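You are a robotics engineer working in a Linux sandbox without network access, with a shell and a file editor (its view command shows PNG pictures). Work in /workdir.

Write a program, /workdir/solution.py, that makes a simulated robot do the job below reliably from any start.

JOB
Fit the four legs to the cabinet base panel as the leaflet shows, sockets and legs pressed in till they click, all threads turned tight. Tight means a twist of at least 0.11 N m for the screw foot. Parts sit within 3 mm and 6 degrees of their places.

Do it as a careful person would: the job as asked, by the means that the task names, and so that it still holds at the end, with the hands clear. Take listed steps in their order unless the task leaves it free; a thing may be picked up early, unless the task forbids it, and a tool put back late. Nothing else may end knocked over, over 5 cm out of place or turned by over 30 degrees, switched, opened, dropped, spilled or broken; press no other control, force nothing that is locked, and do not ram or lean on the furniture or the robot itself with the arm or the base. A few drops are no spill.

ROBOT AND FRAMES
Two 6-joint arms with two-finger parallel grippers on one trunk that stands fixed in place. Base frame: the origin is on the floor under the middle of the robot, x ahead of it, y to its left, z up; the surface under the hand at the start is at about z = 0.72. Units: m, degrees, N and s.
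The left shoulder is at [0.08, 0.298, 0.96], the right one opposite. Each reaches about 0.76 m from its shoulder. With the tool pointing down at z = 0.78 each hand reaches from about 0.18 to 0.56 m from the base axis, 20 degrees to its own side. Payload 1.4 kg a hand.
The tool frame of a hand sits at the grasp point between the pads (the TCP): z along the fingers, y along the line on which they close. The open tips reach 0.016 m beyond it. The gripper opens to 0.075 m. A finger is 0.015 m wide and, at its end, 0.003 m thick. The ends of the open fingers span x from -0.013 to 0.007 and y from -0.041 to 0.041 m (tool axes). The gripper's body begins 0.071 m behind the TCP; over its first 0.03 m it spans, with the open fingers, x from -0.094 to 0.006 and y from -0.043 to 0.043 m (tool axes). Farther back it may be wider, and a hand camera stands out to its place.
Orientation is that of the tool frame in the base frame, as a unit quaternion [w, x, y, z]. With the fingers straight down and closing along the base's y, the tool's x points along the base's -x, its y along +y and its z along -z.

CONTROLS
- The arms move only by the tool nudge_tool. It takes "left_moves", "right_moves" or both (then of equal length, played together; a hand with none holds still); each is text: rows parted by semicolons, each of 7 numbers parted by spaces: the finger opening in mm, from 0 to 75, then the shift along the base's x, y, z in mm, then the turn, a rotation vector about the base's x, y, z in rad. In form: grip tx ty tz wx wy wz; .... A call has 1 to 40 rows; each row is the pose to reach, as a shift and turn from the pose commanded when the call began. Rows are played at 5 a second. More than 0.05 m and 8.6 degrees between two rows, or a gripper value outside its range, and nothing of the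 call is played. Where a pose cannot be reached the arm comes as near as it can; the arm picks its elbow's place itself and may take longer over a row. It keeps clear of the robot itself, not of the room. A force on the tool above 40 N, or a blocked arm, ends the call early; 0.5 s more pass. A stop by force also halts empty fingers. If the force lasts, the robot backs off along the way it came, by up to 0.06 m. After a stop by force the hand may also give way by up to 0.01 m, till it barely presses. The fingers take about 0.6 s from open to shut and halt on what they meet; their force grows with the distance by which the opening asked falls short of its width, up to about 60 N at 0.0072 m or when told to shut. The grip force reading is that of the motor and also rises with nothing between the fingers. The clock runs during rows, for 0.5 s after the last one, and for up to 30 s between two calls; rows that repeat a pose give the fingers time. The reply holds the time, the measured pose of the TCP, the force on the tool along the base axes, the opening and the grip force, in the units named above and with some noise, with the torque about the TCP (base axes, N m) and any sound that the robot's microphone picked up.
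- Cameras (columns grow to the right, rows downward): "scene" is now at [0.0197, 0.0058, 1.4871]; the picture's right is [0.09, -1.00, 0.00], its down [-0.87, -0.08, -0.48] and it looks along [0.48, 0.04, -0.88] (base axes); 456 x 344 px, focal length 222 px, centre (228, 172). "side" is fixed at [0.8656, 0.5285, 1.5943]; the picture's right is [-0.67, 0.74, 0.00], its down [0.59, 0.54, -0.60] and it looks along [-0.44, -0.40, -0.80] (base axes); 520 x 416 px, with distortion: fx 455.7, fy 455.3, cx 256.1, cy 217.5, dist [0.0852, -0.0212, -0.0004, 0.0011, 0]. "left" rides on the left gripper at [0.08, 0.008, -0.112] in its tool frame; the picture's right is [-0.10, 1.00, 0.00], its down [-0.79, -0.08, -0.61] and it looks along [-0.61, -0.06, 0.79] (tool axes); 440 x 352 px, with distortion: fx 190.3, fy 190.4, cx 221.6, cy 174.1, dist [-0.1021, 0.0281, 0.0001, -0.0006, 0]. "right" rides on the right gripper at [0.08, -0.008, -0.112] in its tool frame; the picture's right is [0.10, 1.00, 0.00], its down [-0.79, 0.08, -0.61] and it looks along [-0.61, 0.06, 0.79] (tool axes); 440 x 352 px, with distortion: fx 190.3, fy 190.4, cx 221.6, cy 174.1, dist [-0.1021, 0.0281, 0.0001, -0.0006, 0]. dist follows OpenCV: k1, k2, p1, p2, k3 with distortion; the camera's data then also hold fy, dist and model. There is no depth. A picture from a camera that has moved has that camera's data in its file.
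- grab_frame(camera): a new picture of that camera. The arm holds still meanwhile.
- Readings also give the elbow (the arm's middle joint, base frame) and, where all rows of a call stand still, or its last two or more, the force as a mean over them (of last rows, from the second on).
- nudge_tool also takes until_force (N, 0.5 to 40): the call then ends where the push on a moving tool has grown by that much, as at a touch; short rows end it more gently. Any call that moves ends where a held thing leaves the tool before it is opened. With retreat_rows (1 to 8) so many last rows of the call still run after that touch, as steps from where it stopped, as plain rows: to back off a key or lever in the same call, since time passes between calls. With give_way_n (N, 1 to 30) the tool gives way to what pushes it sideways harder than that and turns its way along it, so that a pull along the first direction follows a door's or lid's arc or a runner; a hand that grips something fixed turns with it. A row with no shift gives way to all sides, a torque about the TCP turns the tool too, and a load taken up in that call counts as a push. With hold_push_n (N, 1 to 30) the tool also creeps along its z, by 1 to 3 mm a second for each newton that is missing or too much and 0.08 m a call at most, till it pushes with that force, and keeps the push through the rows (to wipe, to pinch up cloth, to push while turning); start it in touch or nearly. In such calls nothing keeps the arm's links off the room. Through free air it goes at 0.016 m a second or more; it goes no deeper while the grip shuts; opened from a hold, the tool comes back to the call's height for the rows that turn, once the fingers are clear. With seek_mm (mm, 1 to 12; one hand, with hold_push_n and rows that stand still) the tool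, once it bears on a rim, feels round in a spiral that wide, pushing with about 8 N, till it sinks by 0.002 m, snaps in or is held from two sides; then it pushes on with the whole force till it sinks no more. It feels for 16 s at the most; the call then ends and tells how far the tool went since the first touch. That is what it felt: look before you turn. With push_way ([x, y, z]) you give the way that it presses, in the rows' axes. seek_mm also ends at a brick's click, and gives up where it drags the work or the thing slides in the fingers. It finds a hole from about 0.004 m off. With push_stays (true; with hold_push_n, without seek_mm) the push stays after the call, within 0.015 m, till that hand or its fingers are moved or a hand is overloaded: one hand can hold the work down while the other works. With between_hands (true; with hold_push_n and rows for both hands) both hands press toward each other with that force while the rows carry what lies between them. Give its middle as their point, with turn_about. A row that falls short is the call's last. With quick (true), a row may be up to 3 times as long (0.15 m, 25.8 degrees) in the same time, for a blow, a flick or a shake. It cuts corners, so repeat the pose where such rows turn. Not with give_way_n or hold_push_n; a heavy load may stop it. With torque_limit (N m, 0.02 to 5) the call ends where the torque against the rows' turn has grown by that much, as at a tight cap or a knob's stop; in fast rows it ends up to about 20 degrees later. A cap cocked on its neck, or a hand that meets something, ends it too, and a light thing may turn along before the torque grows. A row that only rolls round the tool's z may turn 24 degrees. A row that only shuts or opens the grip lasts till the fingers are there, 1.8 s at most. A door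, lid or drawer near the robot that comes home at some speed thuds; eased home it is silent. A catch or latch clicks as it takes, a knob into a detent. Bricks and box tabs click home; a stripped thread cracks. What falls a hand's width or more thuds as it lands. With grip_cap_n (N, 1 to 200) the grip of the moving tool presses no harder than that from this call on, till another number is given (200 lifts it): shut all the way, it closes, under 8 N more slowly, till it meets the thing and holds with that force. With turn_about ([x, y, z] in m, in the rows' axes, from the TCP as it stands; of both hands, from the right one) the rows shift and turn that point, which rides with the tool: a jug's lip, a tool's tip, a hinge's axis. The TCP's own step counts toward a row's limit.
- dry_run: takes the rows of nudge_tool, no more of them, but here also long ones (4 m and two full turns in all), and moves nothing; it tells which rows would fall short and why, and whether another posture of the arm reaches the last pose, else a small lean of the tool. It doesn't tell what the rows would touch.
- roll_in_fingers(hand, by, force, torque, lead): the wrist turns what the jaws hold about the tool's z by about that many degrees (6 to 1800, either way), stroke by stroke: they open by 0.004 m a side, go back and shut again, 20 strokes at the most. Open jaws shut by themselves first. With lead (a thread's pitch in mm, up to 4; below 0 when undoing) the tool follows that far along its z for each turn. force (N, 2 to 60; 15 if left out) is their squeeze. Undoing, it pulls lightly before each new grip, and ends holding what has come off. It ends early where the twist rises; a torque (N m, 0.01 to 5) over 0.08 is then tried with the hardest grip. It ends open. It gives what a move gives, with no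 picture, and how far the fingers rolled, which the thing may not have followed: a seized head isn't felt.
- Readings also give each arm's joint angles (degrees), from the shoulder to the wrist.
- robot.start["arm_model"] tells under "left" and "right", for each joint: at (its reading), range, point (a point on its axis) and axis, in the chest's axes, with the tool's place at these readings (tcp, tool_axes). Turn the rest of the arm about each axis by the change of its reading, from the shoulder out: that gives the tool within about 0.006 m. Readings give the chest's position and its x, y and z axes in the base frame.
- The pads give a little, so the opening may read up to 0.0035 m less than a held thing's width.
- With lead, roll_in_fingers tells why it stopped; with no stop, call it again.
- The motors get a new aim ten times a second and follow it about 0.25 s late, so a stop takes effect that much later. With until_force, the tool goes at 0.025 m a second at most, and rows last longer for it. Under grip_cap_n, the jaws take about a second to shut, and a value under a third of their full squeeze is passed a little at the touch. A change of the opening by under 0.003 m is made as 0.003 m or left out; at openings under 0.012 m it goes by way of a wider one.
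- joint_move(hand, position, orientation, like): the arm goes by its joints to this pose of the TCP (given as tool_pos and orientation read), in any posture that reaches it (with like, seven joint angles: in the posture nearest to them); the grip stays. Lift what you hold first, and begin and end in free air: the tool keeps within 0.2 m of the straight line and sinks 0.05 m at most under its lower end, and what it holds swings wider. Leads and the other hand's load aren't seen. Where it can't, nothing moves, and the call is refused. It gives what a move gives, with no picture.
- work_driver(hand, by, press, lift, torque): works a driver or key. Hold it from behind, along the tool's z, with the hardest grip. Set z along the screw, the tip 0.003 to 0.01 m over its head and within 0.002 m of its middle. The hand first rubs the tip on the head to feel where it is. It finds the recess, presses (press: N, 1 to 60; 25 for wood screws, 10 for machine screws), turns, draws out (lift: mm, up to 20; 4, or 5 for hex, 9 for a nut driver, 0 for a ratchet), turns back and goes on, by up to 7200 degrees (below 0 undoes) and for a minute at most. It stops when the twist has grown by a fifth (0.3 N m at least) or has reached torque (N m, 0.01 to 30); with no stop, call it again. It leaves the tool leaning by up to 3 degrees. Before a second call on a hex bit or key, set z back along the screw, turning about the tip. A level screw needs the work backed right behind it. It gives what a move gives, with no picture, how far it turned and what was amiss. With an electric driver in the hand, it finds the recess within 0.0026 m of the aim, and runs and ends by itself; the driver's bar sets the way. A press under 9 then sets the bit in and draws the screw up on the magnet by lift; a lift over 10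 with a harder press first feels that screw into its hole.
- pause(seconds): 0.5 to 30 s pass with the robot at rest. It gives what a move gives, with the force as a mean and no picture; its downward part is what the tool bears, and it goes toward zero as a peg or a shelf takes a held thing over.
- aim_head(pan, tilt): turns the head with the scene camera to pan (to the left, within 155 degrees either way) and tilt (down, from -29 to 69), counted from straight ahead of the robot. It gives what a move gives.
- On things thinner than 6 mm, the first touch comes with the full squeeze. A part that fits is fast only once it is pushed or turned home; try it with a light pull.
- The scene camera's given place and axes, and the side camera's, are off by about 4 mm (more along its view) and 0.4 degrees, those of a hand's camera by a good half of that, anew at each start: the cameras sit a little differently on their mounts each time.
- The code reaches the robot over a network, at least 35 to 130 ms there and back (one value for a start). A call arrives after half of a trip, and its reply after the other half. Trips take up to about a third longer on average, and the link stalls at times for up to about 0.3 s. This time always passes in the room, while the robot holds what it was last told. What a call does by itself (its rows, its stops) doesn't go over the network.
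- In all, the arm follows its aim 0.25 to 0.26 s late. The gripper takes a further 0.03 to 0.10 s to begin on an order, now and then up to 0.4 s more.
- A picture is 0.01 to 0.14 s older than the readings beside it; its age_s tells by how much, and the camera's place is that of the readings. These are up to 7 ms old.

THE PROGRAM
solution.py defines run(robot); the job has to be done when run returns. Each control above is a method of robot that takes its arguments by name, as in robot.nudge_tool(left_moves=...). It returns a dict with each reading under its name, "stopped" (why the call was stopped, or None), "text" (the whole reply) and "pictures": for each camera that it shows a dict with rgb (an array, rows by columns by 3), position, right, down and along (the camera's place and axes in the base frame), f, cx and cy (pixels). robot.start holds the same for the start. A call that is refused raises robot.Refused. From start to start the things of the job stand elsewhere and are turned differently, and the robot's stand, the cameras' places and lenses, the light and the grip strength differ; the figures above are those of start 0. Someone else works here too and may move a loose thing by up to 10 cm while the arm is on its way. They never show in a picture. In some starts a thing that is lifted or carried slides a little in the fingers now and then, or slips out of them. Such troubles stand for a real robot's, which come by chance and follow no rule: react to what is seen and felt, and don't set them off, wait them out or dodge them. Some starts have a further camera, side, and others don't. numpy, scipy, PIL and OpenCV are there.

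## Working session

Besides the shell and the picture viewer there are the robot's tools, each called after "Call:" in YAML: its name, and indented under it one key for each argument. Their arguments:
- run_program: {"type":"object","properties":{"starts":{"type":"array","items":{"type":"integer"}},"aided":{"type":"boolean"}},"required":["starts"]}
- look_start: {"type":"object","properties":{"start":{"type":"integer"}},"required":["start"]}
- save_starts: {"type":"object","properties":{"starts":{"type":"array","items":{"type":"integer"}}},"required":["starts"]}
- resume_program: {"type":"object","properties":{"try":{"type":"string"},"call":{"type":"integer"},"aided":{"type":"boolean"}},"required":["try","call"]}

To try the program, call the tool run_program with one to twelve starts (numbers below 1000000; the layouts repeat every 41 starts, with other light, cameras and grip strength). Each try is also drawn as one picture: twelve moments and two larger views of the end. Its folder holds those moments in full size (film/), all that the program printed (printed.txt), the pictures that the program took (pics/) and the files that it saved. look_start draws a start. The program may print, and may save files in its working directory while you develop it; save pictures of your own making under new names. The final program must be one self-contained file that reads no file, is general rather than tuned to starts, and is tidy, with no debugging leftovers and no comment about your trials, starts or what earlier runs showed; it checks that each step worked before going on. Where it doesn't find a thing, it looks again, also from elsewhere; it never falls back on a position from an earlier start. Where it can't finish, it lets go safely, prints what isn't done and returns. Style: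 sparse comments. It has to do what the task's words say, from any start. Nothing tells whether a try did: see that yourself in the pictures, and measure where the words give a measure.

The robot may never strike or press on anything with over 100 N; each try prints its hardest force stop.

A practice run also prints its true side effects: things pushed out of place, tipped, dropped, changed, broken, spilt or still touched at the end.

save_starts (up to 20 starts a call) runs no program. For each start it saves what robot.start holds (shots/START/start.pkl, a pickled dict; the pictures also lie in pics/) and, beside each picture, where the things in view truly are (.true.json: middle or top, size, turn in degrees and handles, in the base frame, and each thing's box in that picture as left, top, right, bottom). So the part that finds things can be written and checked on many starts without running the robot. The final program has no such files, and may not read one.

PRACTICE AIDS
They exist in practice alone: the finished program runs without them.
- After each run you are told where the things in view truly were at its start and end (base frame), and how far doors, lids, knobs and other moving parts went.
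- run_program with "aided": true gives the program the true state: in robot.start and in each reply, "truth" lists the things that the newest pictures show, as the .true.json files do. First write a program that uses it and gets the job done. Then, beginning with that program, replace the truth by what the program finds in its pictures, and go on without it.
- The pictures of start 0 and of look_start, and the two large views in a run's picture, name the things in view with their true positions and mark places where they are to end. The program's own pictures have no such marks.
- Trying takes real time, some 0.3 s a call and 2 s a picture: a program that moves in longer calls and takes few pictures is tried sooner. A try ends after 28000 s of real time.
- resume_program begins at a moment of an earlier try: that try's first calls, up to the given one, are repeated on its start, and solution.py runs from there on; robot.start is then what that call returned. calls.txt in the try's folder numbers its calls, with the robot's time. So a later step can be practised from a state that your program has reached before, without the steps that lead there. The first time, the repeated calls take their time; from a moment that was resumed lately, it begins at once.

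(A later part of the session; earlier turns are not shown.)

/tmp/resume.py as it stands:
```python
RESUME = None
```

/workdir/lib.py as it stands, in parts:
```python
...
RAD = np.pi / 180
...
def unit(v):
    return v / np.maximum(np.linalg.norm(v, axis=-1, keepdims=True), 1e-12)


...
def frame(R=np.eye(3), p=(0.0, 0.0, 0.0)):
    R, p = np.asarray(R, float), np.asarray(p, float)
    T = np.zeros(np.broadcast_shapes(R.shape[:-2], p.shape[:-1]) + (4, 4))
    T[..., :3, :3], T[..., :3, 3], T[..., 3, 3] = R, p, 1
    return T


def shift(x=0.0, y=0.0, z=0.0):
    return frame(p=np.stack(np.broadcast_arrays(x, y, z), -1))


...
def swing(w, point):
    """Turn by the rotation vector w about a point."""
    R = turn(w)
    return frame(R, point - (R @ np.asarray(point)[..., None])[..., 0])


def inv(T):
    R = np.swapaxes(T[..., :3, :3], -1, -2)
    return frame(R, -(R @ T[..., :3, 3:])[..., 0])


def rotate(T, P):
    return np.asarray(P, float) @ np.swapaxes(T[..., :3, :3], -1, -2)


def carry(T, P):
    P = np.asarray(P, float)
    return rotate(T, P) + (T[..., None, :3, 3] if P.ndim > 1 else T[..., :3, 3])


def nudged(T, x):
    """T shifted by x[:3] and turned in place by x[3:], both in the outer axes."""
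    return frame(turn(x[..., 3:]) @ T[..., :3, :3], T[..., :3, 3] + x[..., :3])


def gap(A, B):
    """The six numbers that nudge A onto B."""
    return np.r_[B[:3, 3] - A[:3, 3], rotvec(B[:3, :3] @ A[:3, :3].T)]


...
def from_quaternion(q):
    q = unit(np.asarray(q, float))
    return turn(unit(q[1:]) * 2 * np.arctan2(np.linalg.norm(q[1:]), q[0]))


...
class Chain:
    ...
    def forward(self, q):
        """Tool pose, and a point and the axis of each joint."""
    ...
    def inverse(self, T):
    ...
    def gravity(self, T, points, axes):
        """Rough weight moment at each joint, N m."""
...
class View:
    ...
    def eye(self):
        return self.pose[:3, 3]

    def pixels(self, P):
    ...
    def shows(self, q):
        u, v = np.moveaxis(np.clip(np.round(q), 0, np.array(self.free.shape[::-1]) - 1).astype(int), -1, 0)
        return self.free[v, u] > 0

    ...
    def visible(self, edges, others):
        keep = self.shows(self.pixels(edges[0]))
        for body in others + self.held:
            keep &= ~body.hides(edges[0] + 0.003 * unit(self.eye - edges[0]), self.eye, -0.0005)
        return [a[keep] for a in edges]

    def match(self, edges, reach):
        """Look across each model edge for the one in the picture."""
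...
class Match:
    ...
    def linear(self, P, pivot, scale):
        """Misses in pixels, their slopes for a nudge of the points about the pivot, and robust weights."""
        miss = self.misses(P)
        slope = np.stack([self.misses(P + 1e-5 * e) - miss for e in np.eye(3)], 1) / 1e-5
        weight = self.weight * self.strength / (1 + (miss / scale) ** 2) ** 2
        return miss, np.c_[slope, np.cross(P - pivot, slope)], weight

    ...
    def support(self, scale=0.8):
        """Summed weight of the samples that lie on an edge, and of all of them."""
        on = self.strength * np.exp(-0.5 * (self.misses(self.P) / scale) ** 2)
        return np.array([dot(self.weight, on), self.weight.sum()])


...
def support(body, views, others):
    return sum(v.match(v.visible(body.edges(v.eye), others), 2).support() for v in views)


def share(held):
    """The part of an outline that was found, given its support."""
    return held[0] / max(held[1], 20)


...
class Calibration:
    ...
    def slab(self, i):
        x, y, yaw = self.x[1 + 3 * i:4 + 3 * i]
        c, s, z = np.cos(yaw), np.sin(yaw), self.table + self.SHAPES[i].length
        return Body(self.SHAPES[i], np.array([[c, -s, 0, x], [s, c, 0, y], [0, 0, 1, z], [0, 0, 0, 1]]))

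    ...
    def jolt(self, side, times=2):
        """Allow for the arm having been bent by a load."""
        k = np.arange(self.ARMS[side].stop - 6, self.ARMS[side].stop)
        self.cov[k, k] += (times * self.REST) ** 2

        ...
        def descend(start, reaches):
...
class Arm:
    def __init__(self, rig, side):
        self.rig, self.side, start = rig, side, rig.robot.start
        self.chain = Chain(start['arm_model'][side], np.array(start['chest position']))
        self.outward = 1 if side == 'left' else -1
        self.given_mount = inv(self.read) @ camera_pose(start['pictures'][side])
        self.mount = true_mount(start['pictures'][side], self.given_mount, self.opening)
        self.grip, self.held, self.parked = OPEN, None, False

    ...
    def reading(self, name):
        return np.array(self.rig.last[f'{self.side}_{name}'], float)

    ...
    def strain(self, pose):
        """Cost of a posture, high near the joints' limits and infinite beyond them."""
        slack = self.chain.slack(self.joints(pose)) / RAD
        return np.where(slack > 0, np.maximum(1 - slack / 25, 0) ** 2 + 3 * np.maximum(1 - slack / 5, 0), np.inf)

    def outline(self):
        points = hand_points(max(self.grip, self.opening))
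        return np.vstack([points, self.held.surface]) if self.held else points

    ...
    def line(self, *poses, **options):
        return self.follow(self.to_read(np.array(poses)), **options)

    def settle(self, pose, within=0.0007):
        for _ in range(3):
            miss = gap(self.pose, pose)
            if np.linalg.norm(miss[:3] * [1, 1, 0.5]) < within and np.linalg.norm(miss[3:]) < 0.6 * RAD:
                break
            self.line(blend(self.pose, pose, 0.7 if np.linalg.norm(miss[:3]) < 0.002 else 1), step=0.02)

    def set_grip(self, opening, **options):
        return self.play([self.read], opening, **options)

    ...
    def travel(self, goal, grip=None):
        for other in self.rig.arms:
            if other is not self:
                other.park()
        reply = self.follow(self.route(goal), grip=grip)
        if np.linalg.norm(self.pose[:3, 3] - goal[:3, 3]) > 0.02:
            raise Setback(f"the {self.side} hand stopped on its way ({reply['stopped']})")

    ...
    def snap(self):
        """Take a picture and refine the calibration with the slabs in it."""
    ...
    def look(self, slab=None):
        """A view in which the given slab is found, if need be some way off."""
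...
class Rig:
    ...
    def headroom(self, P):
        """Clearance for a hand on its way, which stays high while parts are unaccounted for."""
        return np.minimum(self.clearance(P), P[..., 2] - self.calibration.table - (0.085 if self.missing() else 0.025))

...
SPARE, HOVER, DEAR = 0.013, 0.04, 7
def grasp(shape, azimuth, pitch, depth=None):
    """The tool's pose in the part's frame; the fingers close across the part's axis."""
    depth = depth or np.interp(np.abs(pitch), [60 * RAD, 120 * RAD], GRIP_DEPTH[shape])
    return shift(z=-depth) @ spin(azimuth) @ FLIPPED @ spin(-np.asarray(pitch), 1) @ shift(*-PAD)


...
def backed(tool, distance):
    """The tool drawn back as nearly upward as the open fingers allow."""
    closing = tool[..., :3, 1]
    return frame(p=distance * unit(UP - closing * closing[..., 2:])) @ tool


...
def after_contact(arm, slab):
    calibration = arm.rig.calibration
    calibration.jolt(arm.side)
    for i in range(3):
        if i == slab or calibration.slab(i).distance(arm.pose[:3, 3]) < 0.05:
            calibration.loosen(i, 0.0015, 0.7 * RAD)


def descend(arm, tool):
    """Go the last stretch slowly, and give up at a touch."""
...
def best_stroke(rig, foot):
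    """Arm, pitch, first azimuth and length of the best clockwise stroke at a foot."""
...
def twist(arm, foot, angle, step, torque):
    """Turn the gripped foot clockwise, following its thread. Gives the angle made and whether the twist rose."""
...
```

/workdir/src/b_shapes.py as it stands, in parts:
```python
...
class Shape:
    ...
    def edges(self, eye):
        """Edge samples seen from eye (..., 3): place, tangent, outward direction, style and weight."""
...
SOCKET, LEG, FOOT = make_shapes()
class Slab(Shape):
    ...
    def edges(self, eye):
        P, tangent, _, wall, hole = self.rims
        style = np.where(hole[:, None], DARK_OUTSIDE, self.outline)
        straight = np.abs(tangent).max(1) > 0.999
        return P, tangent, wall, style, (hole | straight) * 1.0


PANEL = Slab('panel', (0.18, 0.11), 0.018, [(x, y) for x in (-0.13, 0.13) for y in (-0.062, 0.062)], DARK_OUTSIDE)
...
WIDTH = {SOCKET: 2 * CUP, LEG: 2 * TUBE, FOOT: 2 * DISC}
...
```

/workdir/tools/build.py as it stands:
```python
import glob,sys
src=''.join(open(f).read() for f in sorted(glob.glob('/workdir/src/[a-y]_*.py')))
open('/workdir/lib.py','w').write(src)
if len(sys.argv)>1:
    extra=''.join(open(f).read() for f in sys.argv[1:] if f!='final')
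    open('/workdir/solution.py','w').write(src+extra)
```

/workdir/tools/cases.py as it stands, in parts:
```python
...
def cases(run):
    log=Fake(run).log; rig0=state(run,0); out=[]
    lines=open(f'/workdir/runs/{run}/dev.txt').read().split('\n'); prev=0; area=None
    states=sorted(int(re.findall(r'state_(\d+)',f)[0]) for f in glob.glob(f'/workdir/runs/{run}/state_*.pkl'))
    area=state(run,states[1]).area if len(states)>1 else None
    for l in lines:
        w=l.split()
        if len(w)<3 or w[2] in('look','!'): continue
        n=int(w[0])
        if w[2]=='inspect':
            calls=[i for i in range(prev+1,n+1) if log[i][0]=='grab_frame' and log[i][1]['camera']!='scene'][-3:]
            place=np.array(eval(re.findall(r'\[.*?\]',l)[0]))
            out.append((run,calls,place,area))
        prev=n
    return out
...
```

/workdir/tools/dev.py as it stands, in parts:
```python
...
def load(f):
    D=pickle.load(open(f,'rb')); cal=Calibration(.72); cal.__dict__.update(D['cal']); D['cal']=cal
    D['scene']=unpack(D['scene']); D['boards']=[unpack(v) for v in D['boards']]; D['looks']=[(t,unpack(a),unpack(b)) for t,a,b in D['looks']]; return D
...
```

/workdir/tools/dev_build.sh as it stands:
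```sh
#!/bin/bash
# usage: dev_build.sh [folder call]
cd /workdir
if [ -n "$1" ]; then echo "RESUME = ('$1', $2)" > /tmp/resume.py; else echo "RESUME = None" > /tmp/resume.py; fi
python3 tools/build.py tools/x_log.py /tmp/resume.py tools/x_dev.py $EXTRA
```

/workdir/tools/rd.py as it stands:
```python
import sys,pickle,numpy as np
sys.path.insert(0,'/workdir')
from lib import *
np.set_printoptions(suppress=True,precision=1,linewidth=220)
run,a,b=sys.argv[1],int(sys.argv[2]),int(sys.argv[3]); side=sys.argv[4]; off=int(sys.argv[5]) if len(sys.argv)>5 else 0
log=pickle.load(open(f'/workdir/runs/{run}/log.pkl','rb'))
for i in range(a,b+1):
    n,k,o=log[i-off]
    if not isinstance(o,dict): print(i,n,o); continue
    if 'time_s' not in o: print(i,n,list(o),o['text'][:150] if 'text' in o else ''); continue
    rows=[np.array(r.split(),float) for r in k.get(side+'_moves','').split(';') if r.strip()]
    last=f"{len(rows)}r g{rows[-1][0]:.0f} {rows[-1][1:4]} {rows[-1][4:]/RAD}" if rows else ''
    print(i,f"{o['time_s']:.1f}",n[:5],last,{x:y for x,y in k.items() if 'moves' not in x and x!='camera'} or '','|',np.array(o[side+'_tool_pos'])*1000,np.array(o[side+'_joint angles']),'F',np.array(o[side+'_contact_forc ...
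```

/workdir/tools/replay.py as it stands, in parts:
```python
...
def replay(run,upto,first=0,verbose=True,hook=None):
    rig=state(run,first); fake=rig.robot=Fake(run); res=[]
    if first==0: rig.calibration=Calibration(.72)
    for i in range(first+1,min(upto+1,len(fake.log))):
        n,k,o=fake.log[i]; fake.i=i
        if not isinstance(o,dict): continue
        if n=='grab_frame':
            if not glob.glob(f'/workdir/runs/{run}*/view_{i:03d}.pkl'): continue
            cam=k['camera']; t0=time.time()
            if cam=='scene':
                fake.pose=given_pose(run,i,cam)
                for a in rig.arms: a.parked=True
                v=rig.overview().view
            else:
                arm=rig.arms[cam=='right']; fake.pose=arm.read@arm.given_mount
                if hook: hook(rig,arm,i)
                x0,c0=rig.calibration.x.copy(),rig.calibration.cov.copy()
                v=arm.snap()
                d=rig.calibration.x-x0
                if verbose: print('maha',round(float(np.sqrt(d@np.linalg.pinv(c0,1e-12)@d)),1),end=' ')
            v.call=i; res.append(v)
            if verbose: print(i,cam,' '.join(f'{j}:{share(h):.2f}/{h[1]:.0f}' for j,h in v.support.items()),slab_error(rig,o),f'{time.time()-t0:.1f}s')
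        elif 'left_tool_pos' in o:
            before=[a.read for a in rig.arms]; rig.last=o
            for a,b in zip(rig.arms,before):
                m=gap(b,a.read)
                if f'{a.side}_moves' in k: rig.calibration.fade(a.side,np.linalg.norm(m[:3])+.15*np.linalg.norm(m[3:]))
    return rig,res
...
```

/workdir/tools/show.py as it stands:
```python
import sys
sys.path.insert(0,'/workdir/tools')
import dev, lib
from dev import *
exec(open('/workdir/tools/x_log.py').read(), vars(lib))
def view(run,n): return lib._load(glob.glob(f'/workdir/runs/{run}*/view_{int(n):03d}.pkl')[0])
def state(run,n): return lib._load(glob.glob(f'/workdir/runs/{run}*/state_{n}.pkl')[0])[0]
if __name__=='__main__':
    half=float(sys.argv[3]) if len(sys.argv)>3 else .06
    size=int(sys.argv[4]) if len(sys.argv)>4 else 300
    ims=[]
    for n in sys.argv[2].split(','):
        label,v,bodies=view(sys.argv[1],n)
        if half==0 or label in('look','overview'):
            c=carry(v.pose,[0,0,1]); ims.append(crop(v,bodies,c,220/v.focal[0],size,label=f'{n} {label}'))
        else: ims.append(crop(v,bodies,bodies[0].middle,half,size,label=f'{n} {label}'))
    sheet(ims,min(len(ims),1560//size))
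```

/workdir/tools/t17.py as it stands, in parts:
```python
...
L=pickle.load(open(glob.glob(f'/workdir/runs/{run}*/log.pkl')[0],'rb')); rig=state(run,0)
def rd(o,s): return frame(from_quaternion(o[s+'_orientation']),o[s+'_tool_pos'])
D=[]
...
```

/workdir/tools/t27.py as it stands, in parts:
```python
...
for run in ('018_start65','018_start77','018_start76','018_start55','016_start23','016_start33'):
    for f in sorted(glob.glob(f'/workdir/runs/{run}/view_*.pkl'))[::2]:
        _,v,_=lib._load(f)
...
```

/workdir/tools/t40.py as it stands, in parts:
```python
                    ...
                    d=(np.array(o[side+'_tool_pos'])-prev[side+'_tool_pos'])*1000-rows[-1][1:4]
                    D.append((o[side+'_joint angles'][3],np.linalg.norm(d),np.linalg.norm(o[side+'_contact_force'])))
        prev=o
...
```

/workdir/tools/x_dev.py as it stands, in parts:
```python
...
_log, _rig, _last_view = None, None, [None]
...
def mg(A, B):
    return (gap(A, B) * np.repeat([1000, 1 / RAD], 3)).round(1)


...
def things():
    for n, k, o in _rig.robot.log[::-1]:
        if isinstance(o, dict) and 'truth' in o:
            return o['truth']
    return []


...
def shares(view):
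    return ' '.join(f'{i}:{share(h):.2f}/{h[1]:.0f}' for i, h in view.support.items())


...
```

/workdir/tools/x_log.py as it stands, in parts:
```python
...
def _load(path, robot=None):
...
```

```bash
cd /workdir; awk '$1>=790 && $1<=985' runs/023_start152/dev.txt | cut -c1-170; python3 tools/rd.py 023_start152 836 868 right | grep -v grab_fr | cut -c1-200
```

```text
791 1248s   confirm True 0.41/76 [-0.7  0.1 -0.5  0.  -0.   0.5] TRUE[-1.1 -0.6 -0.6] tilt 0 est 0.0
800 1258s   in hand True 0.72/57 [ 0.3 -0.1  0.2  0.   0.   0. ] w 45.8 0:0.76/279 1:0.85/39 2:0.92/86 TRUE[-0.4 -1.   0.3] tilt 0 est 0.2
804 1264s   in hand True 0.68/57 [-0.1 -0.1 -0.  -0.   0.  -0. ] w 45.8 0:0.82/225 2:0.97/20 TRUE[0.6 0.6 0.7] tilt 1 est 0.4
808 1268s   in hand True 0.63/57 [ 0.1 -0.   0.1  0.   0.   0. ] w 45.8 0:0.80/209 2:0.91/27 TRUE[ 0.3  0.6 -0.1] tilt 1 est 0.2
817 1279s   push 4  [-1.1 -0.1 12. ] -> [-0.9  0.3 -1.5 -0.   0.3 -0.1] F [4.2 0.2 7.3]
821 1284s -- state 821 real 1478
821 1284s STROKE right [ 30. 445. 135.]
824 1289s   thread left 1006 0.69
833 1300s   look 0:0.78/348 1:0.58/14
837 1311s   twist 135 by 135.0 False M [-0.08 -0.09  0.04] F [ 5.7  0.3 -1.8] w 46.6 panel [542.1 -95.3  90.4] [(0.833, 126.0, 0)]
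849 1334s   twist 270 by 134.9 False M [-0.03  0.18  0.06] F [-3.  -3.4 -2.1] w 45.8 panel [544.3 -97.6  90.3] [(0.832, -12.0, 0)]
866 1364s   twist 405 by 135.0 False M [-0.04 -0.21  0.01] F [-5.9 -4.7 -4.6] w 46.6 panel [ 547.1 -103.5   89.9] [(0.831, -147.0, 0)]
883 1394s   twist 540 by 135.4 False M [-0.03 -0.03  0.03] F [-4.9 -4.4 -3. ] w 46.6 panel [ 548.1 -108.9   89.5] [(0.83, 85.0, 0)]
903 1430s   twist 675 by 134.9 False M [-0.03  0.    0.07] F [-4.8 -2.7 -2. ] w 45.6 panel [ 549.2 -114.3   89.1] [(0.829, -47.0, 0)]
920 1461s   twist 811 by 135.6 False M [-0.01 -0.18  0.07] F [-7.4 -3.6 -1.9] w 46.6 panel [ 550.7 -118.6   89.3] [(0.828, 177.0, 0)]
935 1490s   twist 945 by 134.2 False M [-0.13  0.22  0.09] F [-2.5 -2.1 -1.9] w 46.8 panel [ 553.1 -124.7   88.8] [(0.827, 57.0, 0)]
952 1524s   twist 1080 by 134.9 False M [-0.11  0.04  0.11] F [-2.9 -2.1 -2.3] w 45.7 panel [ 557.5 -128.6   89.4] [(0.826, -75.0, 0)]
958 1534s   look 0:0.78/328 2:0.00/15
969 1553s   ! {'torque_limit': 0.2} stopped in row 9 (right hand): the torque grew by the amount asked; the commanded pose is now the measured one None [-4.3, -0.1, -2.6]
970 1554s   twist 1108 by 28.0 True M [ 0.03 -0.11 -0.03] F [-3.8  1.4 -1.3] w 46.6 panel [ 560.6 -133.2   88.7] [(0.825, -101.0, 0)]
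971 1555s   ! {'torque_limit': 0.1} stopped in row 3 (right hand): the torque grew by the amount asked; the commanded pose is now the measured one None [-4.7, -0.5, -2.4]
972 1556s   twist 1108 by 0.2 True M [ 0.06 -0.09  0.04] F [-4.1  0.3 -2.4] w 46.6 panel [ 560.6 -133.2   88.7] [(0.825, -101.0, 0)]
975 1558s   thread left -75 0.66
978 1562s -- state 978 real 1819
978 1562s PLAN left foot[0.474, 0.25, 0.745]/0 -> 3 foot[0.498, -0.003, 0.835]/0 cost 1.44 pitch 30 tool tilts [30, 30] cpu 1.7
983 1574s   confirm True 0.87/66 [-0.3 -1.2 -0.7  0.  -0.   0. ] TRUE[-0.3  3.9  0.8] tilt 0 est 0.0
836 1309.2 nudge 19r g0 [-10.2  13.5  -1.9] [  18.2    1.2 -133.9] {'torque_limit': 0.2} | [ 607.8 -220.6  865.1] [ 13.1  57.6   0.   47.   57.8 119.8  68.1] F [ 4.8  0.4 -3.1] w46.6 
837 1310.8 pause  {'seconds': 1} | [ 607.7 -220.8  864.9] [ 13.1  57.6   0.   47.   57.9 119.9  68.1] F [ 5.7  0.3 -1.8] w46.6 
838 1311.8 nudge 1r g64 [0. 0. 0.] [0. 0. 0.]  | [ 604.  -221.1  864.9] [ 13.2  57.6   0.   46.9  58.9 119.9  68.2] F [-0.8 -0.7 -1.3] w63.5 
839 1313.3 pause  {'seconds': 1} | [ 604. -221.  865.] [ 13.2  57.6   0.   46.8  58.9 119.9  68.2] F [-1.  -1.  -0.8] w63.5 
840 1317.8 nudge 19r g64 [  7.  -13.   -1.6] [-18.1  -0.4 134.1]  | [ 610.  -234.1  864.6] [  2.8  55.9   0.   50.2  55.7  62.8 -71.9] F [-7.6  0.8 -0.6] w63.5 
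841 1319.4 pause  {'seconds': 1} | [ 610.3 -234.1  865. ] [  2.8  55.9   0.   50.2  55.7  62.8 -71.9] F [-7.1  0.3 -1.1] w63.5 
842 1321.0 pause  {'seconds': 1} | [ 610.4 -234.1  865. ] [  2.8  55.9   0.   50.1  55.7  62.8 -71.9] F [-6.6  0.2 -0.6] w63.5 
844 1322.2 nudge 2r g64 [ 3.2 -3.3 -0.5] [0.3 0.3 0.5]  | [ 613.2 -236.8  864.7] [  2.4  58.2   0.   45.8  58.9  62.2 -73. ] F [-7.9  0.4 -1.5] w63.5 
845 1323.8 pause  {'seconds': 1} | [ 613.3 -236.8  864.7] [  2.4  58.2   0.   45.8  58.9  62.2 -73. ] F [-7.5  0.7 -1.5] w63.5 
846 1325.8 nudge 1r g0 [0. 0. 0.] [0. 0. 0.] {'grip_cap_n': 12} | [ 616.  -236.5  864.6] [  2.4  58.4   0.   45.5  58.5  62.3 -73.2] F [-7.1  0.6 -0.2] w46.3 
847 1327.4 pause  {'seconds': 1} | [ 616.  -236.5  864.6] [  2.4  58.4   0.   45.5  58.5  62.3 -73.2] F [-5.6  0.7 -0.4] w46.3 
848 1332.2 nudge 19r g0 [-13.2  10.5  -1.9] [  18.1    1.  -133.9] {'torque_limit': 0.2} | [ 606.  -229.4  863.6] [ 12.4  54.5   0.   53.6  52.6 119.9  66.3] F [-4.2 -3.9 -2.1] w46.0 
849 1333.8 pause  {'seconds': 1} | [ 606.  -229.3  863.7] [ 12.4  54.5   0.   53.6  52.6 119.9  66.3] F [-3.  -3.4 -2.1] w45.8 
850 1334.8 nudge 1r g64 [0. 0. 0.] [0. 0. 0.]  | [ 599.9 -227.2  861.3] [ 12.5  54.5   0.   53.7  53.9 119.1  66.5] F [-2.2 -1.2 -1.3] w63.8 
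851 1336.3 pause  {'seconds': 1} | [ 599.9 -227.1  861.4] [ 12.5  54.5   0.   53.7  53.9 119.1  66.5] F [-2.1 -0.3  0.3] w63.8 
852 1341.0 nudge 20r g64 [13.  -9.5  0.8] [-18.5  -0.7 132.9]  | [ 613.7 -236.6  861.7] [  2.6  57.4   0.   47.8  56.8  63.1 -72. ] F [-8.1  0.9 -1.9] w63.8 
853 1342.6 pause  {'seconds': 1} | [ 614.4 -236.7  863.1] [  2.6  57.4   0.   47.5  56.9  63.1 -72. ] F [-7.9  0.4 -0.5] w63.8 
854 1344.2 pause  {'seconds': 1} | [ 614.5 -236.6  863.2] [  2.6  57.4   0.   47.5  56.9  63.1 -72. ] F [-6.4 -0.3 -1.4] w63.8 
856 1345.4 nudge 2r g64 [ 1.  -8.9  0.7] [0.5 0.2 0.2]  | [ 614.4 -243.7  864. ] [  1.6  58.6   0.   45.1  59.3  62.1 -73.3] F [-8.2  0.8 -2.1] w63.8 
857 1347.0 pause  {'seconds': 1} | [ 614.5 -243.8  864.1] [  1.6  58.6   0.   45.1  59.3  62.1 -73.3] F [-7.   0.5 -0.5] w63.8 
858 1347.9 nudge 1r g64 [ 0.6 -1.1 -0.2] [ 0.  -0.2 -0.1]  | [ 614.3 -244.6  862.1] [  1.5  58.7   0.   45.2  59.2  62.1 -73.4] F [7.  0.4 0.3] w63.8 
859 1349.4 pause  {'seconds': 1} | [ 614.2 -244.6  862. ] [  1.5  58.7   0.   45.2  59.2  62.1 -73.4] F [ 5.8 -0.4  0.8] w63.8 
860 1350.2 nudge 1r g64 [ 1.2 -0.7  1.7] [-0.  -0.4 -0.1]  | [ 616.1 -246.2  865.3] [  1.4  58.6   0.   44.9  59.2  62.1 -73.4] F [-6.8  1.2 -1.7] w63.8 
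861 1351.8 pause  {'seconds': 1} | [ 616.5 -245.9  866.8] [  1.4  58.5   0.   44.7  59.3  62.1 -73.4] F [-6.3  0.  -0.8] w63.8 
862 1353.4 pause  {'seconds': 1} | [ 616.6 -246.   866.8] [  1.4  58.5   0.   44.7  59.3  62.1 -73.4] F [-6.9  1.1 -1.1] w63.8 
863 1355.7 nudge 1r g0 [0. 0. 0.] [0. 0. 0.] {'grip_cap_n': 12} | [ 616.6 -246.9  863.9] [  1.2  58.1   0.   46.4  57.9  61.9 -73.5] F [ 8.2 -0.8  2.2] w46.6 
864 1357.2 pause  {'seconds': 1} | [ 616.5 -246.9  863.9] [  1.2  58.    0.   46.4  57.9  61.9 -73.5] F [ 8.4 -0.3  0.8] w46.6 
865 1362.1 nudge 19r g0 [-12.5  16.   -2. ] [  18.1    0.7 -133.9] {'torque_limit': 0.2} | [ 607.9 -234.9  862.1] [ 11.9  56.7   0.   49.6  55.7 120.3  66.7] F [-11.   -5.9  -6.3] w46.6 
866 1363.7 pause  {'seconds': 1} | [ 607.7 -234.7  862.3] [ 11.9  56.9   0.   49.1  56.2 120.3  67. ] F [-5.9 -4.7 -4.6] w46.6 
867 1364.7 nudge 1r g64 [0. 0. 0.] [0. 0. 0.]  | [ 605.4 -232.1  863.9] [ 12.2  57.1   0.   48.2  57.7 120.2  67.4] F [-5.5 -1.9 -1.2] w63.6 
868 1366.3 pause  {'seconds': 1} | [ 605.5 -232.   863.9] [ 12.2  57.1   0.   48.1  57.7 120.2  67.4] F [-5.3 -2.5 -0.9] w63.6 
```

```bash
cd /workdir; cat > /tmp/exp3.py <<'E'

def work(rig):
    foot = [p for p in rig.parts if p.seat is not None and not p.fast][0]
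    arm, pitch, first, length = best_stroke(rig, foot)
    cal = rig.calibration
    opening = WIDTH[FOOT] + SPARE + 0.003
    def tool(azimuth):
        return foot.pose @ shift(z=-0.002) @ grasp(FOOT, azimuth, pitch)
    def tp():
        return (np.array([t['centre'] for t in things() if 'panel' in t['name']][0][:2]) * 1000).round()
    def probe(label):
        keep = cal.x.copy(), cal.cov.copy()
        a = inv(foot.pose) @ arm.pose
        cal.jolt(arm.side, 4)
        v = arm.snap()
        b = inv(foot.pose) @ arm.pose
        print(label, 'seen - model', (rotate(foot.pose, b[:3, 3] - a[:3, 3]) * 1000).round(1), (gap(a, b)[3:] / RAD).round(1), shares(v), tp())
        cal.x, cal.cov = keep
    print('tool', cal.x[cal.ARMS[arm.side]][18:21] * 1000, 'offs', cal.x[cal.ARMS[arm.side]][6:12] / RAD, 'sag', cal.x[cal.ARMS[arm.side]][12:18] / RAD)
    arm.travel(backed(tool(first), 0.025), opening)
    arm.look(0)
    descend(arm, tool(first))
    arm.look(0)
    arm.settle(tool(first))
    for k in range(1, 4):
        arm.line(*tool(np.linspace(first - (k - 1) * length / 3, first - k * length / 3, 12)))
        print('  miss', mg(tool(first - k * length / 3), arm.pose))
        probe(f'open {k}')
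    arm.line(*tool(np.linspace(first - length, first, 30)))
    probe('back')
    for step in (8, 3):
        arm.look(0)
        arm.settle(tool(first))
        print('  miss', mg(tool(first), arm.pose), tp())
        arm.set_grip(0, grip_cap_n=12)
        print('  gripped', mg(tool(first), arm.pose), tp())
        probe('gripped')
        a = first
        for k in range(3):
            a -= twist(arm, foot, length / 3, step * RAD, 0.3)[0]
            print('  twist', step, mg(tool(a), arm.pose), tp(), arm.reading('contact_force'))
        arm.set_grip(opening)
        after_contact(arm, 0)
        arm.line(*tool(np.linspace(a, first, 30)))
E
EXTRA=/tmp/exp3.py tools/dev_build.sh 023_start152 821
```

```text
(no output)
```

Call:
resume_program:
  try: "runs/023_start152"
  call: 821
  aided: true

```text
start 152: the program ran to its end; ended at 1378 s after 57 calls; force stops 0; side effects: none; picture: runs/024_start152/film.png
truly, at the start (base frame, m): cabinet base panel middle [0.54, -0.1, 0.729], turned -90.0 degrees; leg socket middle [0.425, 0.103, 0.743], turned -31.0 degrees; leg socket middle [0.555, 0.157, 0.756], turned 0.0 degrees; leg socket middle [0.555, -0.357, 0.756], turned -180.0 degrees; leg socket middle [0.455, -0.284, 0.746], turned 83.0 degrees; cabinet leg middle [0.475, 0.333, 0.767], turned 0.0 degrees; cabinet leg middle [0.555, 0.333, 0.767], turned 0.0 degrees; cabinet leg middle [0.468, -0.639, 0.736], turned 0.0 degrees; cabinet leg middle [0.475, -0.533, 0.767], turned -180.0 degrees; screw foot middle [0.475, 0.245, 0.744], turned 0.0 degrees; screw foot middle [0.555, 0.245, 0.744], turned 0.0 degrees; screw foot middle [0.378, -0.556, 0.737], turned -98.0 degrees; screw foot middle [0.475, -0.445, 0.744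], turned -180.0 degrees; pine parts board middle [0.515, 0.245, 0.733], turned 0.0 degrees; brown parts board middle [0.515, -0.445, 0.733], turned -180.0 degrees
truly, at the end (base frame, m): cabinet base panel middle [0.541, -0.103, 0.729], turned -90.0 degrees; leg socket middle [0.603, 0.027, 0.747], turned 90.0 degrees; leg socket middle [0.479, 0.027, 0.747], turned -89.0 degrees; leg socket middle [0.603, -0.233, 0.747], turned -90.0 degrees; leg socket middle [0.479, -0.233, 0.747], turned -90.0 degrees; cabinet leg middle [0.479, 0.027, 0.786], turned 120.0 degrees; cabinet leg middle [0.603, 0.027, 0.786], turned -20.0 degrees; cabinet leg middle [0.603, -0.233, 0.786], turned 172.0 degrees; cabinet leg middle [0.479, -0.233, 0.786], turned 90.0 degrees; screw foot middle [0.475, 0.245, 0.744], turned 0.0 degrees; screw foot middle [0.603, 0.027, 0.825], turned 19.0 degrees; screw foot middle [0.603, -0.233, 0.832], turned -13.0 degrees; screw foot middle [0.475, -0.445, 0.744], turned -180.0 degrees; cabinet leaflet middle [0.783, -0.19, 0.853], turned -86.0 degrees; brown parts board middle [0.515, -0.445, 0.733], turned -180.0 degrees
tool [ 0.36  1.89 -0.67] offs [ 0.17 -0.69  0.61  6.55  0.33  2.87] sag [0.   0.05 0.11 0.41 0.36 0.  ]
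  miss [ 0.5  0.1 -0.   0.2  0.5  0.2]
open 1 seen - model [ 5.  -2.6  0.5] [-0.  -0.1 -0.2] 0:0.74/273 1:0.96/84 [ 540. -100.]
  miss [ 1.  -0.2  1.8 -0.3 -0.2 -0.3]
open 2 seen - model [ 4.2 -1.4  0.8] [ 0.1  0.2 -0.2] 0:0.83/144 2:0.87/61 [ 540. -100.]
  miss [ 0.4  0.6 -0.5  0.2 -0.3 -0.1]
open 3 seen - model [-1.4 -2.3 -0.5] [ 0.1  0.  -0.2] 0:0.80/166 2:0.94/148 [ 540. -100.]
back seen - model [-0.8 -0.2 -1.6] [-0.1  0.   0.3] 0:0.78/346 1:0.61/14 [ 540. -100.]
  miss [ 0.2 -0.5 -0.4 -0.2 -0.2  0. ] [ 540. -100.]
  gripped [ 1.  -0.4 -1.  -0.2 -0.3 -0.1] [ 540. -100.]
gripped seen - model [-0.6  0.3 -0.4] [-0.  0.  0.] 0:0.79/332 [ 540. -100.]
  twist 8 [-2.3 -1.4 -1.4  0.2  0.3 -0.1] [ 542. -103.] [1.4 0.6 0.2]
  twist 8 [-0.8  0.1 -0.9  0.   0.2 -0.1] [ 542. -103.] [-4.  -2.6 -3.1]
  twist 8 [ 3.7 -0.6  0.4 -0.5 -1.1 -0.1] [ 541. -103.] [-9.8 -3.8 -5.6]
  miss [-0.2  0.1  0.7 -0.2  0.2 -0.3] [ 541. -103.]
  gripped [ 0.5  0.1  0.4 -0.1 -0.2  0. ] [ 541. -103.]
gripped seen - model [-0.7 -0.5 -0.7] [-0. -0. -0.] 0:0.79/333 1:0.48/14 [ 541. -103.]
  twist 3 [-4.   0.1 -0.3  0.4  0.7  0. ] [ 541. -103.] [-4.9 -0.4  0.1]
  twist 3 [-2.5  1.9  0.   0.4  0.6  0. ] [ 541. -103.] [ 3.8 -0.3  1.8]
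  twist 3 [ 3.5  2.5  1.4  0.1 -0.5  0. ] [ 541. -103.] [-5.6 -3.7 -0.4]
```

```bash
cd /workdir/tools; cat replay.py | head -50; cat > t46.py <<'E'
"""collect (read, joints, camera pose rel. panel, info) for all views of a run"""
from cases import *
import pickle
def collect(run):
    log=pickle.load(open(f'/workdir/runs/{run}/log.pkl','rb')); rig=state(run,0); out=[]
    for f in sorted(glob.glob(f'/workdir/runs/{run}/view_*.pkl'),key=lambda f:int(re.findall(r'view_(\d+)',f)[0])):
        n=int(re.findall(r'view_(\d+)',f)[0]); side=log[n][1]['camera']
        if side=='scene': continue
        label,v,bodies=lib._load(f)
        if label!='look' or 0 not in v.support or v.support[0][1]<130 or share(v.support[0])<.7: continue
        o=[x[2] for x in log[n::-1] if isinstance(x[2],dict) and 'time_s' in x[2]][0]
        T=[t for x in log[n:max(n-30,0):-1] if isinstance(x[2],dict) for t in x[2].get('truth',[]) if 'panel' in t['name']]
        if not T: continue
        read=frame(from_quaternion(o[side+'_orientation']),o[side+'_tool_pos'])
        panel=bodies[0]; rest=[b for b in bodies if not any(b.shape is h.shape and np.allclose(b.pose,h.pose) for h in v.held)]
        riders=[b for b in rest[3:] if (np.abs(carry(inv(panel.pose),b.middle)[:2])<PANEL.half).all()]
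        for reach in (3,2,2):
            H,g=np.eye(6)*np.repeat([1/.01**2,1/.05**2],3),np.zeros(6)
            for b,k in [(panel,1)]+[(r,.4) for r in riders]:
                m=v.match(v.visible(b.edges(v.eye),[x for x in rest if x is not b]),reach)
                miss,J,w=m.linear(m.P,v.eye,reach/3); w=w*k/.81
                H+=J.T@(J*w[:,None]); g+=J.T@(w*miss)
            v.pose=nudged(v.pose,np.linalg.solve(H,g))
        out.append(dict(n=n,side=side,read=read,q=np.array(o[side+'_joint angles']),rel=inv(panel.pose)@v.pose,H=H,panel=panel.pose,true=T[0]['centre'],held=bool(v.held)))
    pickle.dump((out,{a.side:a.mount for a in rig.arms},log[0][2]['arm_model'],log[0][2]['chest position']),open(f'/tmp/cal_{run}.pkl','wb'))
    return run,len(out)
from multiprocessing import Pool
print(Pool(2).map(collect,[os.path.basename(r) for r in sorted(glob.glob('/workdir/runs/'+sys.argv[1]+'*'))]))
E
OMP_NUM_THREADS=1 python3 t46.py 023
```

```text
import sys; sys.path.insert(0,'/workdir/tools')
from show import *
import os
class Fake:
    def __init__(self, run):
        self.run=run; self.log=pickle.load(open(glob.glob(f'/workdir/runs/{run}*/log.pkl')[0],'rb')); self.i=0
    def grab_frame(self,camera):
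        _,v,_=view(self.run,self.i)
        pose=self.pose
        return {'pictures':{camera:dict(rgb=v.rgb,f=v.focal[0],fy=v.focal[1],cx=v.centre[0],cy=v.centre[1],dist=v.dist,position=pose[:3,3],right=pose[:3,0],down=pose[:3,1],along=pose[:3,2])}}
def given_pose(run,i,cam):
    f=sorted(glob.glob(f'/workdir/runs/{run}*/pics/*_{cam}.json'))
    return camera_pose(json.load(open(f[1])))
def slab_error(rig,o):
    T=o.get('truth',[]); out=[]
    p=[t for t in T if 'panel' in t['name']]
    if not p: return ''
    for i in (1,2):
        b=rig.calibration.slab(i).middle-rig.calibration.slab(0).middle
        c=[np.array(t['centre'])-p[0]['centre'] for t in T if 'parts board' in t['name']]
        if c:
            d=min(np.linalg.norm((x-b)[:2]) for x in c)
            if d<.1: out.append(round(float(d)*1000,1))
    return out
def replay(run,upto,first=0,verbose=True,hook=None):
    rig=state(run,first); fake=rig.robot=Fake(run); res=[]
    if first==0: rig.calibration=Calibration(.72)
    for i in range(first+1,min(upto+1,len(fake.log))):
        n,k,o=fake.log[i]; fake.i=i
        if not isinstance(o,dict): continue
        if n=='grab_frame':
            if not glob.glob(f'/workdir/runs/{run}*/view_{i:03d}.pkl'): continue
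            cam=k['camera']; t0=time.time()
            if cam=='scene':
                fake.pose=given_pose(run,i,cam)
                for a in rig.arms: a.parked=True
                v=rig.overview().view
            else:
                arm=rig.arms[cam=='right']; fake.pose=arm.read@arm.given_mount
                if hook: hook(rig,arm,i)
                x0,c0=rig.calibration.x.copy(),rig.calibration.cov.copy()
                v=arm.snap()
                d=rig.calibration.x-x0
                if verbose: print('maha',round(float(np.sqrt(d@np.linalg.pinv(c0,1e-12)@d)),1),end=' ')
            v.call=i; res.append(v)
            if verbose: print(i,cam,' '.join(f'{j}:{share(h):.2f}/{h[1]:.0f}' for j,h in v.support.items()),slab_error(rig,o),f'{time.time()-t0:.1f}s')
        elif 'left_tool_pos' in o:
            before=[a.read for a in rig.arms]; rig.last=o
            for a,b in zip(rig.arms,before):
                m=gap(b,a.read)
[('023_start125', 47), ('023_start131', 46), ('023_start137', 40), ('023_start139', 50), ('023_start140', 48), ('023_start152', 57), ('023_start161', 44), ('023_start162', 50)]
```

```bash
cd /workdir; cat > /tmp/exp4.py <<'E'

def work(rig):
    foot = [p for p in rig.parts if p.seat is not None and not p.fast][0]
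    arm, cal = rig.arms[1], rig.calibration
    rng = np.random.default_rng(0)
    def probe():
        keep = cal.x.copy(), cal.cov.copy()
        cal.jolt(arm.side, 4)
        arm.snap()
        cal.x, cal.cov = keep
    def tool(azimuth):
        return shift(z=0.03) @ foot.pose @ grasp(FOOT, azimuth * RAD, 30 * RAD)
    arm.travel(tool(445), 0.064)
    az = list(range(445, 305, -15))
    for a in az + az[::-1][1:]:
        arm.line(tool(a))
        probe()
    n = 0
    while n < 60:
        p = np.array([rng.uniform(.3, .62), rng.uniform(-.35, .05), rng.uniform(.87, .98)])
        T = shift(*p) @ grasp(FOOT, rng.uniform(0, 360) * RAD, rng.uniform(-20, 50) * RAD)
        if not np.isfinite(arm.strain(T)) or arm.strain(T) > 2 or rig.headroom(carry(T, arm.outline())).min() < .02:
            continue
        v = copy(_last_view[0]); v.pose = T @ arm.mount
        if v.shows(v.pixels(cal.slab(0).edges(v.eye)[0])).mean() < .6:
            continue
        try:
            arm.travel(T)
        except Setback:
            continue
        probe()
        n += 1
E
EXTRA=/tmp/exp4.py tools/dev_build.sh 023_start152 821
```

```text
(no output)
```

Call:
resume_program:
  try: "runs/023_start152"
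  call: 821
  aided: true

```text
start 152: the program ran to its end; ended at 1662 s after 270 calls; force stops 0; side effects: none; picture: runs/025_start152/film.png
truly, at the start (base frame, m): cabinet base panel middle [0.54, -0.1, 0.729], turned -90.0 degrees; leg socket middle [0.425, 0.103, 0.743], turned -31.0 degrees; leg socket middle [0.555, 0.157, 0.756], turned 0.0 degrees; leg socket middle [0.555, -0.357, 0.756], turned -180.0 degrees; leg socket middle [0.455, -0.284, 0.746], turned 83.0 degrees; cabinet leg middle [0.475, 0.333, 0.767], turned 0.0 degrees; cabinet leg middle [0.555, 0.333, 0.767], turned 0.0 degrees; cabinet leg middle [0.468, -0.639, 0.736], turned 0.0 degrees; cabinet leg middle [0.475, -0.533, 0.767], turned -180.0 degrees; screw foot middle [0.475, 0.245, 0.744], turned 0.0 degrees; screw foot middle [0.555, 0.245, 0.744], turned 0.0 degrees; screw foot middle [0.378, -0.556, 0.737], turned -98.0 degrees; screw foot middle [0.475, -0.445, 0.744], turned -180.0 degrees; pine parts board middle [0.515, 0.245, 0.733], turned 0.0 degrees; brown parts board middle [0.515, -0.445, 0.733], turned -180.0 degrees
truly, at the end (base frame, m): cabinet base panel middle [0.54, -0.1, 0.729], turned -90.0 degrees; leg socket middle [0.602, 0.03, 0.747], turned 90.0 degrees; leg socket middle [0.478, 0.03, 0.747], turned -89.0 degrees; leg socket middle [0.603, -0.23, 0.747], turned -90.0 degrees; leg socket middle [0.479, -0.23, 0.747], turned -90.0 degrees; cabinet leg middle [0.478, 0.03, 0.786], turned 120.0 degrees; cabinet leg middle [0.602, 0.03, 0.786], turned -20.0 degrees; cabinet leg middle [0.603, -0.23, 0.786], turned 172.0 degrees; cabinet leg middle [0.479, -0.23, 0.786], turned 90.0 degrees; screw foot middle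 [0.475, 0.245, 0.744], turned 0.0 degrees; screw foot middle [0.602, 0.03, 0.825], turned 19.0 degrees; screw foot middle [0.603, -0.23, 0.834], turned -100.0 degrees; screw foot middle [0.475, -0.445, 0.744], turned -180.0 degrees; brown parts board middle [0.515, -0.445, 0.733], turned -180.0 degrees; blue plug middle [0.23, 0.688, 0.738], turned -180.0 degrees
```

```bash
cd /workdir/tools; python3 - <<'E'
s=open('t46.py').read()
s=s.replace("rig=state(run,0); out=[]","rig=state(os.environ.get('BASE',run),0); out=[]; off=int(os.environ.get('OFF',0)); log=[log[0]]*off+log")
s=s.replace("log[0][2]['arm_model'],log[0][2]['chest position']","None,None")
open('t46.py','w').write(s)
E
BASE=023_start152 OFF=821 OMP_NUM_THREADS=1 python3 t46.py 025; cat > t47.py <<'E'
from cases import *
import pickle
from scipy.optimize import least_squares
D,mounts,_,_=pickle.load(open('/tmp/cal_025_start152.pkl','rb'))
rig=state('023_start152',821); arm=rig.arms[1]; ch=arm.chain; cal=rig.calibration
reads=np.array([d['read'] for d in D]); cam=np.array([d['panel']@d['rel'] for d in D]); Q=np.array([d['q'] for d in D])
L=np.array([np.linalg.cholesky(np.linalg.inv(np.linalg.inv(d['H'])+np.diag(np.repeat([.0003,.03*RAD],3)**2))).T for d in D])
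q=ch.inverse(reads); print('chain - reading',((q/RAD)-Q[:,[0,1,3,4,5,6]]+[0,0,0,0,90,0]).std(0))
_,points,axes=ch.forward(q); G=ch.gravity(reads,points,axes)
def model(e,extra):
    slip=e[6:12]+e[12:18]*G
    slip=slip+extra.get('back',0)*np.tanh(G/.1)+extra.get('scale',0)*(q-q.mean(0))+extra.get('sin',0)*np.sin(2*q)+extra.get('cos',0)*np.cos(2*q)
    links=swing(axes*slip[...,None],points); T=reads@nudged(np.eye(4),e[18:24])
    for i in range(5,-1,-1):
        if 'len' in extra and 1<=i<=3:
            T=frame(p=unit(points[:,i+1]-points[:,i])*extra['len'][i-1])@T
        T=links[:,i]@T
    return shift(*e[:3])@swing(e[3:6],ch.base)@T@arm.mount
def res(T): return np.array([gap(a,b) for a,b in zip(T,cam)])
e0=cal.x[cal.ARMS['right']][:24]
r=res(model(e0,{})); print('filter: rms mm',np.sqrt((r[:,:3]**2).mean(0))*1000,'deg',np.sqrt((r[:,3:]**2).mean(0))/RAD); print((r[:19,:3]*1000).round(1).T)
sig=np.r_[np.repeat([.01,1*RAD],3),np.array([1,1,1,5,5,5])*RAD,np.array([.1,.2,.3,1,1,1])*RAD,np.repeat([.004,1*RAD],3)]
for names in ([],['back'],['len'],['scale'],['sin','cos'],['len','back'],['len','scale']):
    size={'back':6,'len':3,'scale':6,'sin':6,'cos':6}; sg={'back':1*RAD,'len':.01,'scale':.03,'sin':RAD,'cos':RAD}
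    s=np.r_[sig,np.concatenate([np.full(size[n],sg[n]) for n in names]+[[]])]
    def split(x):
        x=x*s; k=24; ex={}
        for n in names: ex[n]=x[k:k+size[n]]; k+=size[n]
        return x[:24],ex
    f=lambda x: np.r_[(L@res(model(*split(x)))[...,None]).ravel(),x]
    o=least_squares(f,np.r_[e0/sig,np.zeros(len(s)-24)],loss='soft_l1',f_scale=3); e,ex=split(o.x); r=res(model(e,ex))
    print(names,'cost',round(o.cost),'rms mm',(np.sqrt((r[:,:3]**2).mean(0))*1000).round(2),'deg',(np.sqrt((r[:,3:]**2).mean(0))/RAD).round(2),{k:(v*(1000 if k=='len' else 1 if k=='scale' else 1/RAD)).round(3).tolist() for k,v in ex.items()})
    print('    off',e[6:12]/RAD,'sag',e[12:18]/RAD,'tool',e[18:21]*1000,e[21:]/RAD)
E
python3 t47.py
```

```text
[('025_start152', 79)]
chain - reading [ 0.04  0.07  0.1   0.09 36.77  0.06]
filter: rms mm [2.34 2.03 1.08] deg [0.24 0.18 0.22]
[[-5.4 -2.1 -0.1 -0.  -0.1  0.1 -0.6 -2.  -4.1 -7.6 -4.4 -2.5 -0.8 -0.2 -0.2 -0.4  0.1 -1.8 -5.7]
 [ 1.5  1.1  0.8  0.4 -0.3 -1.1 -1.2 -1.2 -1.3 -1.3  1.1  0.4  0.9  1.1  1.3  2.9  2.5  2.6  2. ]
 [-2.4 -1.5 -0.8 -0.4  0.3 -0.4  0.4  0.4  0.8 -1.2  0.2  1.   0.3 -0.3  0.2  0.2 -0.  -1.4 -2.9]]
[] cost 889 rms mm [1.91 1.   0.71] deg [0.11 0.18 0.14] {}
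    off [ 0.12 -0.93  0.48  7.16  0.27  2.64] sag [ 0.    0.07  0.    0.6   1.   -1.27] tool [-0.42  0.15  0.62] [-0.16 -0.27  0.11]
['back'] cost 873 rms mm [1.92 1.01 0.71] deg [0.11 0.17 0.14] {'back': [0.0, -0.444, 0.304, 0.105, 0.019, -0.258]}
    off [ 0.1  -0.44  0.3   7.04  0.27  2.59] sag [-0.    0.07 -0.01  0.53  0.99 -0.07] tool [-0.27  0.2   0.91] [-0.16 -0.27  0.14]
['len'] cost 729 rms mm [1.14 0.98 0.79] deg [0.12 0.13 0.14] {'len': [-2.826, -2.55, -1.794]}
    off [ 0.13 -0.29  0.41  7.1   0.26  2.63] sag [-0.    0.03 -0.05  0.5   0.85 -0.24] tool [-0.67  0.29 -0.44] [-0.14 -0.28  0.12]
['scale'] cost 740 rms mm [1.34 1.04 0.78] deg [0.12 0.16 0.14] {'scale': [-0.005, 0.023, -0.009, -0.01, -0.014, 0.0]}
    off [ 0.14  1.75 -0.77  7.2   0.24  2.65] sag [-0.   -0.18  0.2   0.14 -0.61  0.85] tool [-0.86  0.25  0.23] [-0.12 -0.42  0.08]
['sin', 'cos'] cost 670 rms mm [1.23 1.03 0.69] deg [0.12 0.15 0.14] {'sin': [-0.132, -0.404, 0.264, 0.27, -0.341, -0.029], 'cos': [0.18, 0.397, 0.302, 0.191, -0.008, 0.083]}
    off [ 0.07 -0.74  0.6   6.81  0.28  2.6 ] sag [ 0.    0.1  -0.01  0.21 -0.2   0.34] tool [-0.89  0.32 -0.08] [-0.14 -0.35  0.1 ]
['len', 'back'] cost 708 rms mm [1.14 0.98 0.79] deg [0.11 0.11 0.14] {'len': [-2.871, -2.468, -2.127], 'back': [0.0, -0.103, 0.235, 0.124, 0.007, -0.067]}
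    off [ 0.13 -0.1   0.23  6.97  0.27  2.67] sag [-0.    0.03 -0.06  0.39  0.92 -0.04] tool [-0.52  0.28 -0.03] [-0.14 -0.27  0.06]
['len', 'scale'] cost 652 rms mm [0.9  1.01 0.72] deg [0.12 0.13 0.14] {'len': [-6.881, -3.381, -0.584], 'scale': [-0.001, 0.035, 0.017, 0.019, -0.001, 0.0]}
    off [ 0.15  1.63 -1.    6.47  0.28  2.66] sag [ 0.   -0.11  0.13  1.32  0.7   0.97] tool [-0.61  0.25 -0.61] [-0.12 -0.25  0.09]
```

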